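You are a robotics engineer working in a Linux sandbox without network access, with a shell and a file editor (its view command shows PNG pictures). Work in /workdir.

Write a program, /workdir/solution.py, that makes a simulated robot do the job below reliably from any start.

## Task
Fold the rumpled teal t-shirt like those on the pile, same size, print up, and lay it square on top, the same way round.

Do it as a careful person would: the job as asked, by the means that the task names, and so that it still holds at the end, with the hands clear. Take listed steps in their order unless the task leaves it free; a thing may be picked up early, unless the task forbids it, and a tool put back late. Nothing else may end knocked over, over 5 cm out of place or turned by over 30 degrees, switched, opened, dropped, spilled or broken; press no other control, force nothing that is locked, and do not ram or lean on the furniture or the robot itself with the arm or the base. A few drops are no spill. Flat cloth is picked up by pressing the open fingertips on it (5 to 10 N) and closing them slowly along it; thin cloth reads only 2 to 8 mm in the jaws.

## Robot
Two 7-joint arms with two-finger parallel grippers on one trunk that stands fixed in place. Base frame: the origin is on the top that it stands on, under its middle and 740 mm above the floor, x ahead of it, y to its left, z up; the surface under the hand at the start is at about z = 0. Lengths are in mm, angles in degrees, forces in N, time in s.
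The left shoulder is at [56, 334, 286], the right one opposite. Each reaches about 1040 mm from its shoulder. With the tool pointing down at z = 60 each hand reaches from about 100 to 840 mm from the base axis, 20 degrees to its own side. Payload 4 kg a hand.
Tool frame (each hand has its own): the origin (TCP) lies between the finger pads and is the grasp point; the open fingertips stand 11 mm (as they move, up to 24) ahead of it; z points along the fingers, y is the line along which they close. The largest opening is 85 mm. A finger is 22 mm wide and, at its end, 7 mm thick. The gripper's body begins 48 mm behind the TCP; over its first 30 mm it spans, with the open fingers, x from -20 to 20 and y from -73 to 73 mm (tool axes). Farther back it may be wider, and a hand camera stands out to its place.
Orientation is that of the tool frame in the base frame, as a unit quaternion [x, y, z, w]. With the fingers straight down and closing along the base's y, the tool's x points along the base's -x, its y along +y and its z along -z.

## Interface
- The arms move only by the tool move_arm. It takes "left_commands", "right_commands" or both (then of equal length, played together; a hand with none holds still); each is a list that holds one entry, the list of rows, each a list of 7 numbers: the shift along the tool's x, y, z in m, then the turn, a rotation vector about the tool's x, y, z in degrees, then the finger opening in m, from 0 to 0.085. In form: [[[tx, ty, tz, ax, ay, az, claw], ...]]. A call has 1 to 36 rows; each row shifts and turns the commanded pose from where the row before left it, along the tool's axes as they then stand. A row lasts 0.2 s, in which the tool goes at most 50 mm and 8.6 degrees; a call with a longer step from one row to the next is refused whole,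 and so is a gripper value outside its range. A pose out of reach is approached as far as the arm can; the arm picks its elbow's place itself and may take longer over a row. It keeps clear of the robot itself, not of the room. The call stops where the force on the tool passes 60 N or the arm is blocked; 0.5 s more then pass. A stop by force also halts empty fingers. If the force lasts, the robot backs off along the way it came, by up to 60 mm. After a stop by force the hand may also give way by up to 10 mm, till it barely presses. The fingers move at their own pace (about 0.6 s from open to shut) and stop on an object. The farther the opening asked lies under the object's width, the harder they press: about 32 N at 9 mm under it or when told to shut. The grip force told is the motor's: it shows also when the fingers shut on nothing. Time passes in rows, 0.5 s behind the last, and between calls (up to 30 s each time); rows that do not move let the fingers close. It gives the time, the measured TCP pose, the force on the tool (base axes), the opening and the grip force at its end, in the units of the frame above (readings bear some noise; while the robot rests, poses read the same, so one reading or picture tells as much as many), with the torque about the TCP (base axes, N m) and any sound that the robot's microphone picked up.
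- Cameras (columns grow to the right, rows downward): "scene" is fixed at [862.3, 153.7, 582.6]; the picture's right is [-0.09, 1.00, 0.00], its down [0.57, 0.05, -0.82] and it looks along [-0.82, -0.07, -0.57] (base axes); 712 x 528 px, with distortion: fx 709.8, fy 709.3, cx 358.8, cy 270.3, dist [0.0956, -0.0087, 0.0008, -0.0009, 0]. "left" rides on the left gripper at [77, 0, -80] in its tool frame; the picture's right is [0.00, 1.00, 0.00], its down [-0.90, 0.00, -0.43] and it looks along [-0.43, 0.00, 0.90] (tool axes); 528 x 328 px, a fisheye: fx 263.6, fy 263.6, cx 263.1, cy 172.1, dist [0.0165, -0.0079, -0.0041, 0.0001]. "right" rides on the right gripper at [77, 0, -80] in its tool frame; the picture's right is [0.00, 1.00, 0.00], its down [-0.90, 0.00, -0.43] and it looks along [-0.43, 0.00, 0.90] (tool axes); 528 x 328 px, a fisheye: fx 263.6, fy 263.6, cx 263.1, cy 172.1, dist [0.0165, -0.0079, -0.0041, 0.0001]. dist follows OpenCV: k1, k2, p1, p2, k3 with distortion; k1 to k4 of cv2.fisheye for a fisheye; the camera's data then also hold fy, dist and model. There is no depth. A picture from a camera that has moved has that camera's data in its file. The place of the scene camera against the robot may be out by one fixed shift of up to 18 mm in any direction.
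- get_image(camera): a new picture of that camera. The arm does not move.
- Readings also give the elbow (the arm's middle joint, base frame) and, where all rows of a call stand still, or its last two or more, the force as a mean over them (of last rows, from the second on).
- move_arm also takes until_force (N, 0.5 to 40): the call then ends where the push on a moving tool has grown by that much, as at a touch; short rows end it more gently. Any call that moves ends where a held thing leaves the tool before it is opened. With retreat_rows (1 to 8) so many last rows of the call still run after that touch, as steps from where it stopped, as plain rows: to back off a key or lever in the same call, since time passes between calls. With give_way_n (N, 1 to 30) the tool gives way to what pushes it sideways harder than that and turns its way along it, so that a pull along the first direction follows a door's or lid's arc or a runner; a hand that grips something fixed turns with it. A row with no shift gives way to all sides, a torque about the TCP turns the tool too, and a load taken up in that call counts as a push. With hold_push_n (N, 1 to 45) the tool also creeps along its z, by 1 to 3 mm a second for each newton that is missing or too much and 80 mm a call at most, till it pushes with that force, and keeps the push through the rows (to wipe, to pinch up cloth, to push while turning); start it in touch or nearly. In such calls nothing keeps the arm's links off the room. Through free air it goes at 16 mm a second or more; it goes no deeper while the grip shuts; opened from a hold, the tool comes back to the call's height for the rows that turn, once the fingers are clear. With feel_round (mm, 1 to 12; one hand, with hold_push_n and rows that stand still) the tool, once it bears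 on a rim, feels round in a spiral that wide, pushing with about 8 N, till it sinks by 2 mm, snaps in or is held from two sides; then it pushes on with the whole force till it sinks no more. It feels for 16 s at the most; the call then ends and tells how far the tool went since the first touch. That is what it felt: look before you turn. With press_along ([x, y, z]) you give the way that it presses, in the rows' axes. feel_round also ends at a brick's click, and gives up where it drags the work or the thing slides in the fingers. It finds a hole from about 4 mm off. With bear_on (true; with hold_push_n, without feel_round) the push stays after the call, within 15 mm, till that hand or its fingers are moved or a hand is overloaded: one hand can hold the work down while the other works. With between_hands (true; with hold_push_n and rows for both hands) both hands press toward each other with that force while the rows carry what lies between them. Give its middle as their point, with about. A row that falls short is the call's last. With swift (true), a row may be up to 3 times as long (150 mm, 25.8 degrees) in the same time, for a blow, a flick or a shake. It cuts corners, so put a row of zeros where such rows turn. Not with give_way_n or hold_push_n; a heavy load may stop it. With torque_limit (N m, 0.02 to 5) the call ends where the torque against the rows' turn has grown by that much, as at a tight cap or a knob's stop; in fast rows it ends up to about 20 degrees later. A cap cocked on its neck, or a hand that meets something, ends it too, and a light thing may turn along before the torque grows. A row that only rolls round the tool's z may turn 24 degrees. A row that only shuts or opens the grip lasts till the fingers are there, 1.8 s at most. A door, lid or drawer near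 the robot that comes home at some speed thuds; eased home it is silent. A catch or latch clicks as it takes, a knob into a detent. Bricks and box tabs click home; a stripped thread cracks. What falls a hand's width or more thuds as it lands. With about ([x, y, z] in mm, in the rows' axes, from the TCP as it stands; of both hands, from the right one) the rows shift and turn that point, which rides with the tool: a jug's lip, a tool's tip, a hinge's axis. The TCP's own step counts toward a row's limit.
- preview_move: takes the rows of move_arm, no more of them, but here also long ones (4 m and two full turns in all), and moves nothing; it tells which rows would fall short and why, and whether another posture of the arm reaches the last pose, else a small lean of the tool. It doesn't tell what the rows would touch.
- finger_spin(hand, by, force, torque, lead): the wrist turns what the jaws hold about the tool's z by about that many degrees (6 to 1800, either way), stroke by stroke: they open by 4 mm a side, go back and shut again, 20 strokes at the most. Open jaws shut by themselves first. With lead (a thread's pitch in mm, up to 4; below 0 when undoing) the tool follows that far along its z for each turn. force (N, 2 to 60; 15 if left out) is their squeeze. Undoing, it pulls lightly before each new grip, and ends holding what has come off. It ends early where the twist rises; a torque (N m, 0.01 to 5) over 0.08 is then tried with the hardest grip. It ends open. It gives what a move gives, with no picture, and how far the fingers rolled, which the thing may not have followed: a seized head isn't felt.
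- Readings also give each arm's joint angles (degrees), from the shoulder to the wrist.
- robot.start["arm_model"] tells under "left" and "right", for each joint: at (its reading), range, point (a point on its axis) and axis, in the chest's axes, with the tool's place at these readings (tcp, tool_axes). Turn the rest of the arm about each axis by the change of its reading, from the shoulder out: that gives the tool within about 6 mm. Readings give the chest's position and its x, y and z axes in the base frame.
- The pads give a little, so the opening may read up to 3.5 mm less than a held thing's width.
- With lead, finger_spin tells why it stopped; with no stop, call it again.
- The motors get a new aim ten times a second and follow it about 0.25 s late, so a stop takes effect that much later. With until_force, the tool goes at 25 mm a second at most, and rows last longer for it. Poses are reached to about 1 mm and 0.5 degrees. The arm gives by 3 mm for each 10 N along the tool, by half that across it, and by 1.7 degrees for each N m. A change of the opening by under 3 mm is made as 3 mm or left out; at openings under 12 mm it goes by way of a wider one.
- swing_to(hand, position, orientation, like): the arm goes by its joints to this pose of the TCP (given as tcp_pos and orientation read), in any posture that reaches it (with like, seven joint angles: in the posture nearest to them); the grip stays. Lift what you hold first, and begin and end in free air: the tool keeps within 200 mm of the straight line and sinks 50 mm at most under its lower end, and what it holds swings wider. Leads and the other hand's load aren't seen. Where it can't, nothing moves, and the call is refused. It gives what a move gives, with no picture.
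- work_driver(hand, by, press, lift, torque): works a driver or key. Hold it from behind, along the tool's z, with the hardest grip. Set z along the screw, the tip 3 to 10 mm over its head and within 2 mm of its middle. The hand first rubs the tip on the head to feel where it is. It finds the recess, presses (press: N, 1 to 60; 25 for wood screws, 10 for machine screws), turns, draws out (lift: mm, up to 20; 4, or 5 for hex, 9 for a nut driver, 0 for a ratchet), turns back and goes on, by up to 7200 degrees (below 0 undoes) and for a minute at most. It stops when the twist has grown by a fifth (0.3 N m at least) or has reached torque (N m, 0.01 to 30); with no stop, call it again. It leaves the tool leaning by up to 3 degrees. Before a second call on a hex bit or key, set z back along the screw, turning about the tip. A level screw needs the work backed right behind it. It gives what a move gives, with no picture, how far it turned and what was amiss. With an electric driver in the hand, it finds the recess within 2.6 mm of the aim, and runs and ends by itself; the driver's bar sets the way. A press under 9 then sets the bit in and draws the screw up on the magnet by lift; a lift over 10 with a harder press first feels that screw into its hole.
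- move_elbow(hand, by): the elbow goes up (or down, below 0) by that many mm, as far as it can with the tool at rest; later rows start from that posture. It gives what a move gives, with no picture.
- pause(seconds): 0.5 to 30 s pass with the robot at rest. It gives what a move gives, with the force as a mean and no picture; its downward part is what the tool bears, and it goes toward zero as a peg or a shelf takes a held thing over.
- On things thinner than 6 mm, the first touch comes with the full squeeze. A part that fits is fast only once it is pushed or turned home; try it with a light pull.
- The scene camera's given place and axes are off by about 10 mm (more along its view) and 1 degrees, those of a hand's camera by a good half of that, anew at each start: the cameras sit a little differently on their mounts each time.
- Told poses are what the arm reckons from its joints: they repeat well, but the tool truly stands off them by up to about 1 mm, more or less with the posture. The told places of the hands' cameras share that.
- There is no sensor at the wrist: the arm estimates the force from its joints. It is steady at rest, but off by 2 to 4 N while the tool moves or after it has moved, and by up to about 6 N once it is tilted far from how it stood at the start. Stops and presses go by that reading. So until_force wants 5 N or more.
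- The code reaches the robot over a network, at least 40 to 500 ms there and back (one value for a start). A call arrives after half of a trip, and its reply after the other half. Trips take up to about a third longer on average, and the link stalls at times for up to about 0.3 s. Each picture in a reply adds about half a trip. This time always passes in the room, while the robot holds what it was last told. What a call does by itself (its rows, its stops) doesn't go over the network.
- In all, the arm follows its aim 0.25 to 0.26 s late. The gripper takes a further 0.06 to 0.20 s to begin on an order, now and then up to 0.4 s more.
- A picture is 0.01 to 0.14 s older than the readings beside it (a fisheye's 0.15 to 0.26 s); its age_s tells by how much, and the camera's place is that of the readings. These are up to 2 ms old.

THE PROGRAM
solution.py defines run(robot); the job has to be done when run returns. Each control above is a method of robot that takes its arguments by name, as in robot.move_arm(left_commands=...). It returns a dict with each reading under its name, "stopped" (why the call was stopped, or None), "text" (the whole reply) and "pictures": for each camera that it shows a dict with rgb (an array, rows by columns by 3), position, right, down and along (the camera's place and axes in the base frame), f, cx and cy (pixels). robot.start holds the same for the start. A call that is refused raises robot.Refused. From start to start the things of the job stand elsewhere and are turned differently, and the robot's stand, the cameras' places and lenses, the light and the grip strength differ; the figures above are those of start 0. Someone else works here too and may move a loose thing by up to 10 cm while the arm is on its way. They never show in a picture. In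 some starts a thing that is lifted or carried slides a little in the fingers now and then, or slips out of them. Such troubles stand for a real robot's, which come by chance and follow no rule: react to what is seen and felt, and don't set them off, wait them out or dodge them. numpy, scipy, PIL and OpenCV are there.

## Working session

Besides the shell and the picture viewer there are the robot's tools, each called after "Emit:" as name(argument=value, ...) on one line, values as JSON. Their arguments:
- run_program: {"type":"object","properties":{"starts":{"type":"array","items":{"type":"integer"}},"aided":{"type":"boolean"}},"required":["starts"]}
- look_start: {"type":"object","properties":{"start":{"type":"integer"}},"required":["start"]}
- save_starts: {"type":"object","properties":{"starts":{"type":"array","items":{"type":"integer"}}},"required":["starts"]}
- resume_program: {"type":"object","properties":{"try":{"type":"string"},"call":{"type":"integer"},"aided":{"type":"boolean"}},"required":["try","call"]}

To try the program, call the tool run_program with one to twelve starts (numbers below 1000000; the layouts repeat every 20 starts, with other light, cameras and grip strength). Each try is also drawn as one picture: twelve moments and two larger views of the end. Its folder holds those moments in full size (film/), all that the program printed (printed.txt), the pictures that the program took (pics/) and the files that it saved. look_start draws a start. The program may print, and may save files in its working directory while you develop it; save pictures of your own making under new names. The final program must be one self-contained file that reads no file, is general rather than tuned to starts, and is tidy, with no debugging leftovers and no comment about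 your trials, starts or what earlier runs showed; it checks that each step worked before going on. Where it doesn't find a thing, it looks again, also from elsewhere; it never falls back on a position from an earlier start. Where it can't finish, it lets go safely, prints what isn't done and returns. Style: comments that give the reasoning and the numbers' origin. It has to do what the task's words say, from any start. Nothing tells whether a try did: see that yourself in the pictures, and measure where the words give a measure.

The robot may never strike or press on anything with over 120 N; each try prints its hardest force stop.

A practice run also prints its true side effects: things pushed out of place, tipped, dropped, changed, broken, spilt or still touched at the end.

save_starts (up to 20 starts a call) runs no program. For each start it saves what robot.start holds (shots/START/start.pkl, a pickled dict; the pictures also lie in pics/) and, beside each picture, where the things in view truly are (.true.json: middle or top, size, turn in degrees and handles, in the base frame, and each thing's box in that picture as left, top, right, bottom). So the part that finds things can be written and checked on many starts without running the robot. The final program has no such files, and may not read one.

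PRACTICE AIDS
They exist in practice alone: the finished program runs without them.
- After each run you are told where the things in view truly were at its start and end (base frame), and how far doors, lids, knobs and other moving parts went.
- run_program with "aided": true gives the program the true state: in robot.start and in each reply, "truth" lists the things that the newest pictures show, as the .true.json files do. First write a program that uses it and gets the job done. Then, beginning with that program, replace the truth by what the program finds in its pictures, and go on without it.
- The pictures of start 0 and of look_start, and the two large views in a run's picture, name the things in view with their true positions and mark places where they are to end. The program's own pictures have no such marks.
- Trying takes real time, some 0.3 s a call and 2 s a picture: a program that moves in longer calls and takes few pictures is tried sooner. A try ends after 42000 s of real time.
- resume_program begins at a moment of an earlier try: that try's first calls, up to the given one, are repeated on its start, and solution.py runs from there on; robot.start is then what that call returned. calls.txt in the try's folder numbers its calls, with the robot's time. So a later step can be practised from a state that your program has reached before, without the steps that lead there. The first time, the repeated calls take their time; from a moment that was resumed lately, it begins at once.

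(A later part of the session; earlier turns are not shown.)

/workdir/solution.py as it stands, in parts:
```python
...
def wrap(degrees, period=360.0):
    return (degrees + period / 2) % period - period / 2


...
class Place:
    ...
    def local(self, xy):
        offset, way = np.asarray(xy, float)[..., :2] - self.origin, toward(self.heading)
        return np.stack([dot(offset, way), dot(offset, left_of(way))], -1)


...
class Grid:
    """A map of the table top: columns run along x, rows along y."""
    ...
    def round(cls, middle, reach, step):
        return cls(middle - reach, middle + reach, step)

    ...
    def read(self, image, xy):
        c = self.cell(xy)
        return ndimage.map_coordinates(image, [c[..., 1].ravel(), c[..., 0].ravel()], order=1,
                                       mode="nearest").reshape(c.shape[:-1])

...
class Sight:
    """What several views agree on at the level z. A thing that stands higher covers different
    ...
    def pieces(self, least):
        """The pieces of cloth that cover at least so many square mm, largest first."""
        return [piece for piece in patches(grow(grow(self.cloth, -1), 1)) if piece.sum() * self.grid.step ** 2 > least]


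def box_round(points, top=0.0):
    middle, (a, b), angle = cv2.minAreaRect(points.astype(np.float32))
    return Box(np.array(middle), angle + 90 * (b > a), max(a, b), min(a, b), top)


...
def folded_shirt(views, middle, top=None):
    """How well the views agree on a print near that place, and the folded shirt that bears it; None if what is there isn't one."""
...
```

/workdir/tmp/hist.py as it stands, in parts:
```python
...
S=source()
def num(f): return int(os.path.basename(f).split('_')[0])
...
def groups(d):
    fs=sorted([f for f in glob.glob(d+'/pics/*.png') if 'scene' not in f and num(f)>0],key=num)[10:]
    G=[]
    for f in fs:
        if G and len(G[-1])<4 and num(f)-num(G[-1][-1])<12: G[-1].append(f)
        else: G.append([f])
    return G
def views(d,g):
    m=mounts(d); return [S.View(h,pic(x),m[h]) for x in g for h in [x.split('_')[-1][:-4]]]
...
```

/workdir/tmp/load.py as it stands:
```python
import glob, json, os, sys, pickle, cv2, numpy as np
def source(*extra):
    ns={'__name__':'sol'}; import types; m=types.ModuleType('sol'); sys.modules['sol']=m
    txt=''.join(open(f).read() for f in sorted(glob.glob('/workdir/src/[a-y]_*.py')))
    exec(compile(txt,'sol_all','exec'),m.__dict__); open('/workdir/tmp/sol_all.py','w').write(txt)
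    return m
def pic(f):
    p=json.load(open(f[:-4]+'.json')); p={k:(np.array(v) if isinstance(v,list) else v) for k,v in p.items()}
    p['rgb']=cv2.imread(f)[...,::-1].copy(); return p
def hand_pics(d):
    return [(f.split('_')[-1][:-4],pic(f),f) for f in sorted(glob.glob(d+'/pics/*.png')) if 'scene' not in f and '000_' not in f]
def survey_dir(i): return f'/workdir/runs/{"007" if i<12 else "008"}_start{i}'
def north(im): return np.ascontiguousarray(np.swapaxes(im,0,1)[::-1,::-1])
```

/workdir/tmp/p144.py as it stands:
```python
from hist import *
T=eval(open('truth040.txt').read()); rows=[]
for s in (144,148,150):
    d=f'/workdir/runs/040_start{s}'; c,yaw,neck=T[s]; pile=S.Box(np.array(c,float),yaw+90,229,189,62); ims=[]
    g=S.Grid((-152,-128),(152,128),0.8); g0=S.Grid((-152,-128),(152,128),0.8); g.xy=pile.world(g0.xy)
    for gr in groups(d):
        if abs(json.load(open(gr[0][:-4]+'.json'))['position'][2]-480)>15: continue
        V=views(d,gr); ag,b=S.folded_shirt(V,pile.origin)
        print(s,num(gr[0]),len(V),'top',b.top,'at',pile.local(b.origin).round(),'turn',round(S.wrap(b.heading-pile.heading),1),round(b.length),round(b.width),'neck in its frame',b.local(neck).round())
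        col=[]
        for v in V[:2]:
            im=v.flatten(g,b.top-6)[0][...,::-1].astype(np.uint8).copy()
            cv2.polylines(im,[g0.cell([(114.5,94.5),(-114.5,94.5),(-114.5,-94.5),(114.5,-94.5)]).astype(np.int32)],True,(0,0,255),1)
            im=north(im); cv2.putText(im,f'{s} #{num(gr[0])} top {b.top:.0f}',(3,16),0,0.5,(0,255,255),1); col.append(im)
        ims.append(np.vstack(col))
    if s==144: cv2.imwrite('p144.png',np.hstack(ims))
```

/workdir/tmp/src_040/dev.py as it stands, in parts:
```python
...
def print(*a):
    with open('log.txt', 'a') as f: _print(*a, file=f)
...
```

```bash
cd /workdir/tmp; export OMP_NUM_THREADS=1; echo "{156:((502,334),58,(411,395)),157:((377,374),90,(265,370)),158:((-87,193),151,(-120,94)),159:((643,330),66,(544,392)),160:((341,417),77,(232,434)),161:((536,292),37,(498,384)),162:((364,133),62,(259,181)),163:((600,193),43,(524,279))}" > truth041.txt; python3 verify2.py 041 2>&1 | tail -14 | cut -c1-200; sed -i "s/truth040/truth041/; s/for s in (144,148,150)/for s in (158,159,161)/; s/040_start/041_start/; s/if s==144: cv2.imwrite('p144.png'/if s==161: cv2.imwrite('p161.png'/" p144.py; python3 p144.py | cut -c1-140
```

```text
156 over [-0.  2. -1. -1.] size 227 189 turn -0.7 neck [109.  -4.] [([4, 6], 9), ([0, 1], 8)]
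157 over [ 4.  0.  4. -0.] size 236 189 turn -1.6 neck [112.   4.] [([2, 1], 64)]
158 over [-0.  3. -4. -9.] size 223 175 turn 4.9 neck [103.  19.] [([4, 1], 12)]
159 over [ 5.  6. -4.  5.] size 227 198 turn -3.3 neck [116. -16.] [([0, -1], 4)]
160 over [3. 4. 9. 4.] size 237 196 turn 3.7 neck [110.   8.] [([6, 7], 6), ([3, 4], 13)]
161 over [-9.  3. 26. 30.] size 243 197 turn -10.4 neck [ 96. -25.] [([10, 12], 0), ([4, 5], 2), ([1, 3], 9)]
162 over [ 4. 11.  6.  1.] size 238 196 turn 4.7 neck [115.   7.] [([2, 4], 84)]
163 over [-1. -1. -0.  0.] size 226 188 turn 1.4 neck [115.  -3.] [([2, 4], 0)]
158 28 4 top 64.0 at [-2.  1.] turn 0.9 215 180 neck in its frame [104.  17.]
158 228 4 top 64.0 at [-2.  0.] turn 1.6 215 180 neck in its frame [105.  16.]
158 260 4 top 96.0 at [-1.  7.] turn 5.1 214 168 neck in its frame [104.   3.]
159 28 4 top 58.0 at [-1.  4.] turn -0.2 221 188 neck in its frame [117. -20.]
159 253 4 top 56.0 at [-1.  4.] turn 0.1 222 189 neck in its frame [117. -20.]
159 284 4 top 84.0 at [4. 4.] turn -3.7 229 199 neck in its frame [113. -13.]
161 29 4 top 56.0 at [-1.  1.] turn 0.7 225 185 neck in its frame [ 97. -27.]
161 515 4 top 56.0 at [-1.  1.] turn 0.7 225 184 neck in its frame [ 97. -27.]
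161 546 4 top 86.0 at [-11.   1.] turn -4.1 225 200 neck in its frame [109. -18.]
161 565 4 top 84.0 at [-13.   0.] turn -3.0 228 200 neck in its frame [111. -20.]
161 585 4 top 84.0 at [-15.   1.] turn -3.8 229 200 neck in its frame [113. -18.]
161 856 4 top 56.0 at [-9. -5.] turn -6.9 225 185 neck in its frame [107.  -7.]
161 886 4 top 86.0 at [ -8. -11.] turn -9.2 239 196 neck in its frame [105.   3.]
161 905 4 top 84.0 at [-13. -12.] turn -9.5 243 198 neck in its frame [110.   5.]
161 924 4 top 84.0 at [-14. -11.] turn -10.4 245 199 neck in its frame [111.   6.]
```

View /workdir/tmp/v041_0.png

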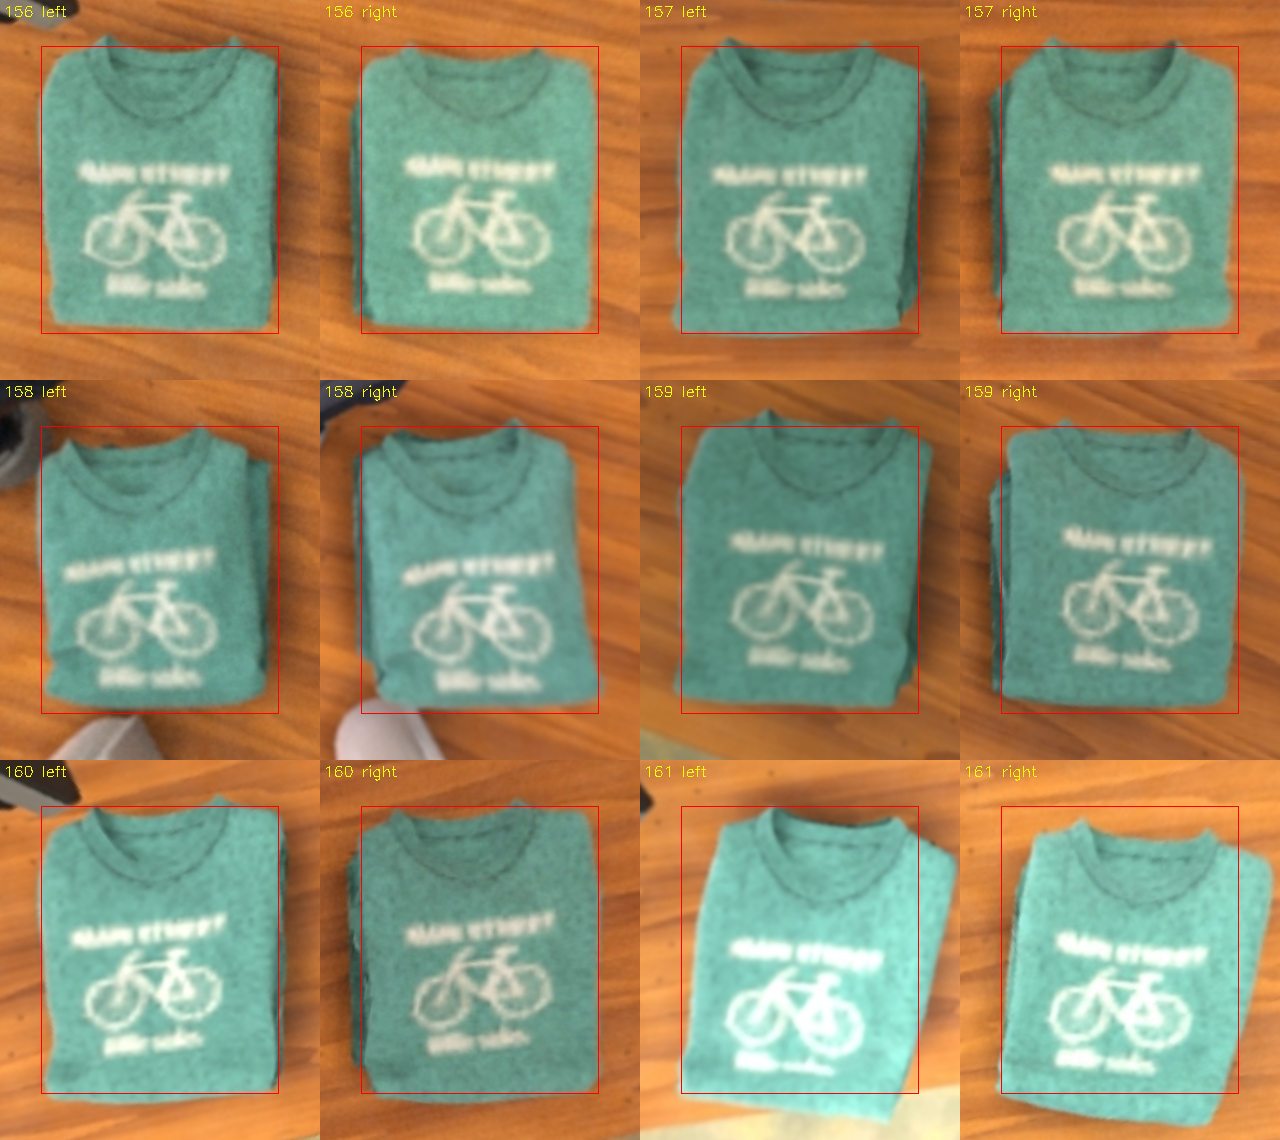

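View /workdir/tmp/v041_1.png

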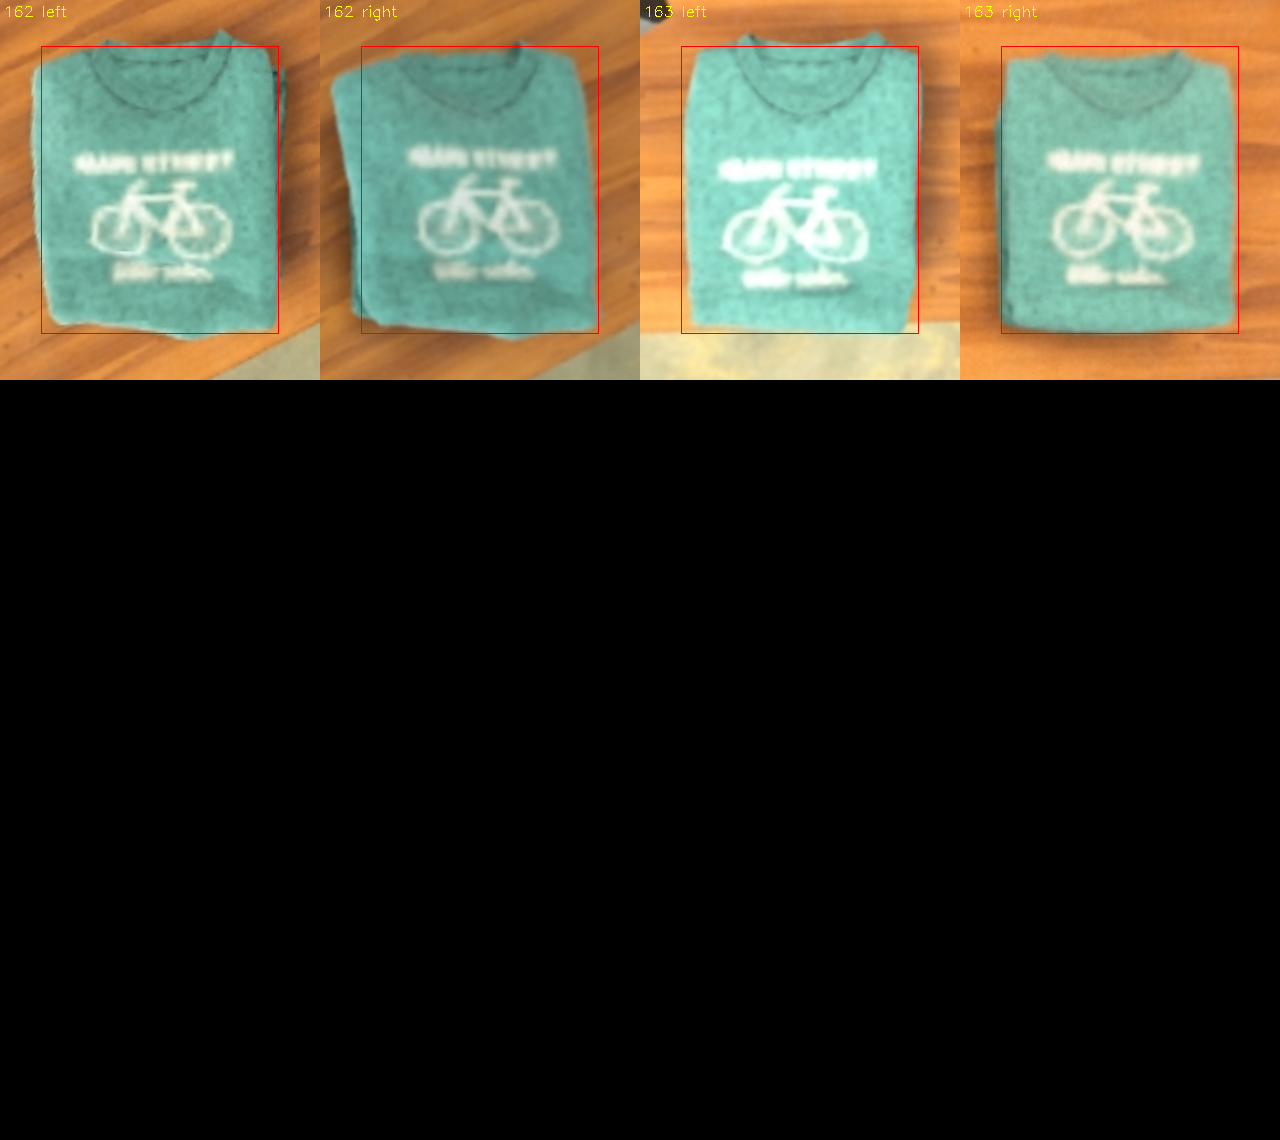

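```bash
cd /workdir/tmp; export OMP_NUM_THREADS=1; cat > moved.py <<'EOF'
from hist import *
for run,s,n,c in (('040',144,542,(607,280)),('040',148,572,(590,339)),('041',161,856,(536,292))):
    d=f'/workdir/runs/{run}_start{s}'; G=groups(d); b=S.folded_shirt(views(d,[g for g in G if num(g[0])==n][0]),np.array(c,float))[1]
    grid=S.Grid.round(b.origin,260,1.5); P=grid.xy[S.Sight(views(d,G[-1]),grid,76.).pieces(15000)[0]]; L=b.local(P); r=S.box_round(P)
    print(s,'beyond the moved top shirt',(np.array([L.max(0),-L.min(0)])-(114.5,94.5)).round().ravel(),'size',round(r.length),round(r.width),'turn',round(S.wrap(r.heading-b.heading,90),1))
EOF
python3 moved.py; cd ..; for m in "pinch came" "slipped" "not lie square" "cut short" "creased" "collar" "Not done"; do echo "$m: $(cat runs/04[01]_*/printed.txt | grep -c "$m") times in $(grep -l "$m" runs/04[01]_*/printed.txt | wc -l) tries"; done; cmp solution.py runs/041_start163/solution.py && cmp solution.py runs/040_start144/solution.py && echo "same file"; grep -nE "open\(|pickle|truth|imwrite|start [0-9]|trial|earlier run" solution.py; python3 - <<'EOF'
import ast,re
src=open('/workdir/solution.py').read(); t=ast.parse(src)
names=[n.name for n in ast.walk(t) if isinstance(n,(ast.FunctionDef,ast.ClassDef))]
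print('unused:',[n for n in names if not n.startswith('__') and len(re.findall(r'\b'+n+r'\b',src))<2])
EOF
```

```text
144 beyond the moved top shirt [ 4. -7.  2.  4.] size 233 186 turn -2.5
148 beyond the moved top shirt [ 0. -2. -1. -0.] size 227 187 turn -1.1
161 beyond the moved top shirt [-1. -3. 12. 17.] size 244 197 turn -3.5
pinch came: 16 times in 8 tries
slipped: 6 times in 3 tries
not lie square: 6 times in 6 tries
cut short: 1 times in 1 tries
creased: 0 times in 0 tries
collar: 0 times in 0 tries
Not done: 0 times in 0 tries
same file
unused: []
```

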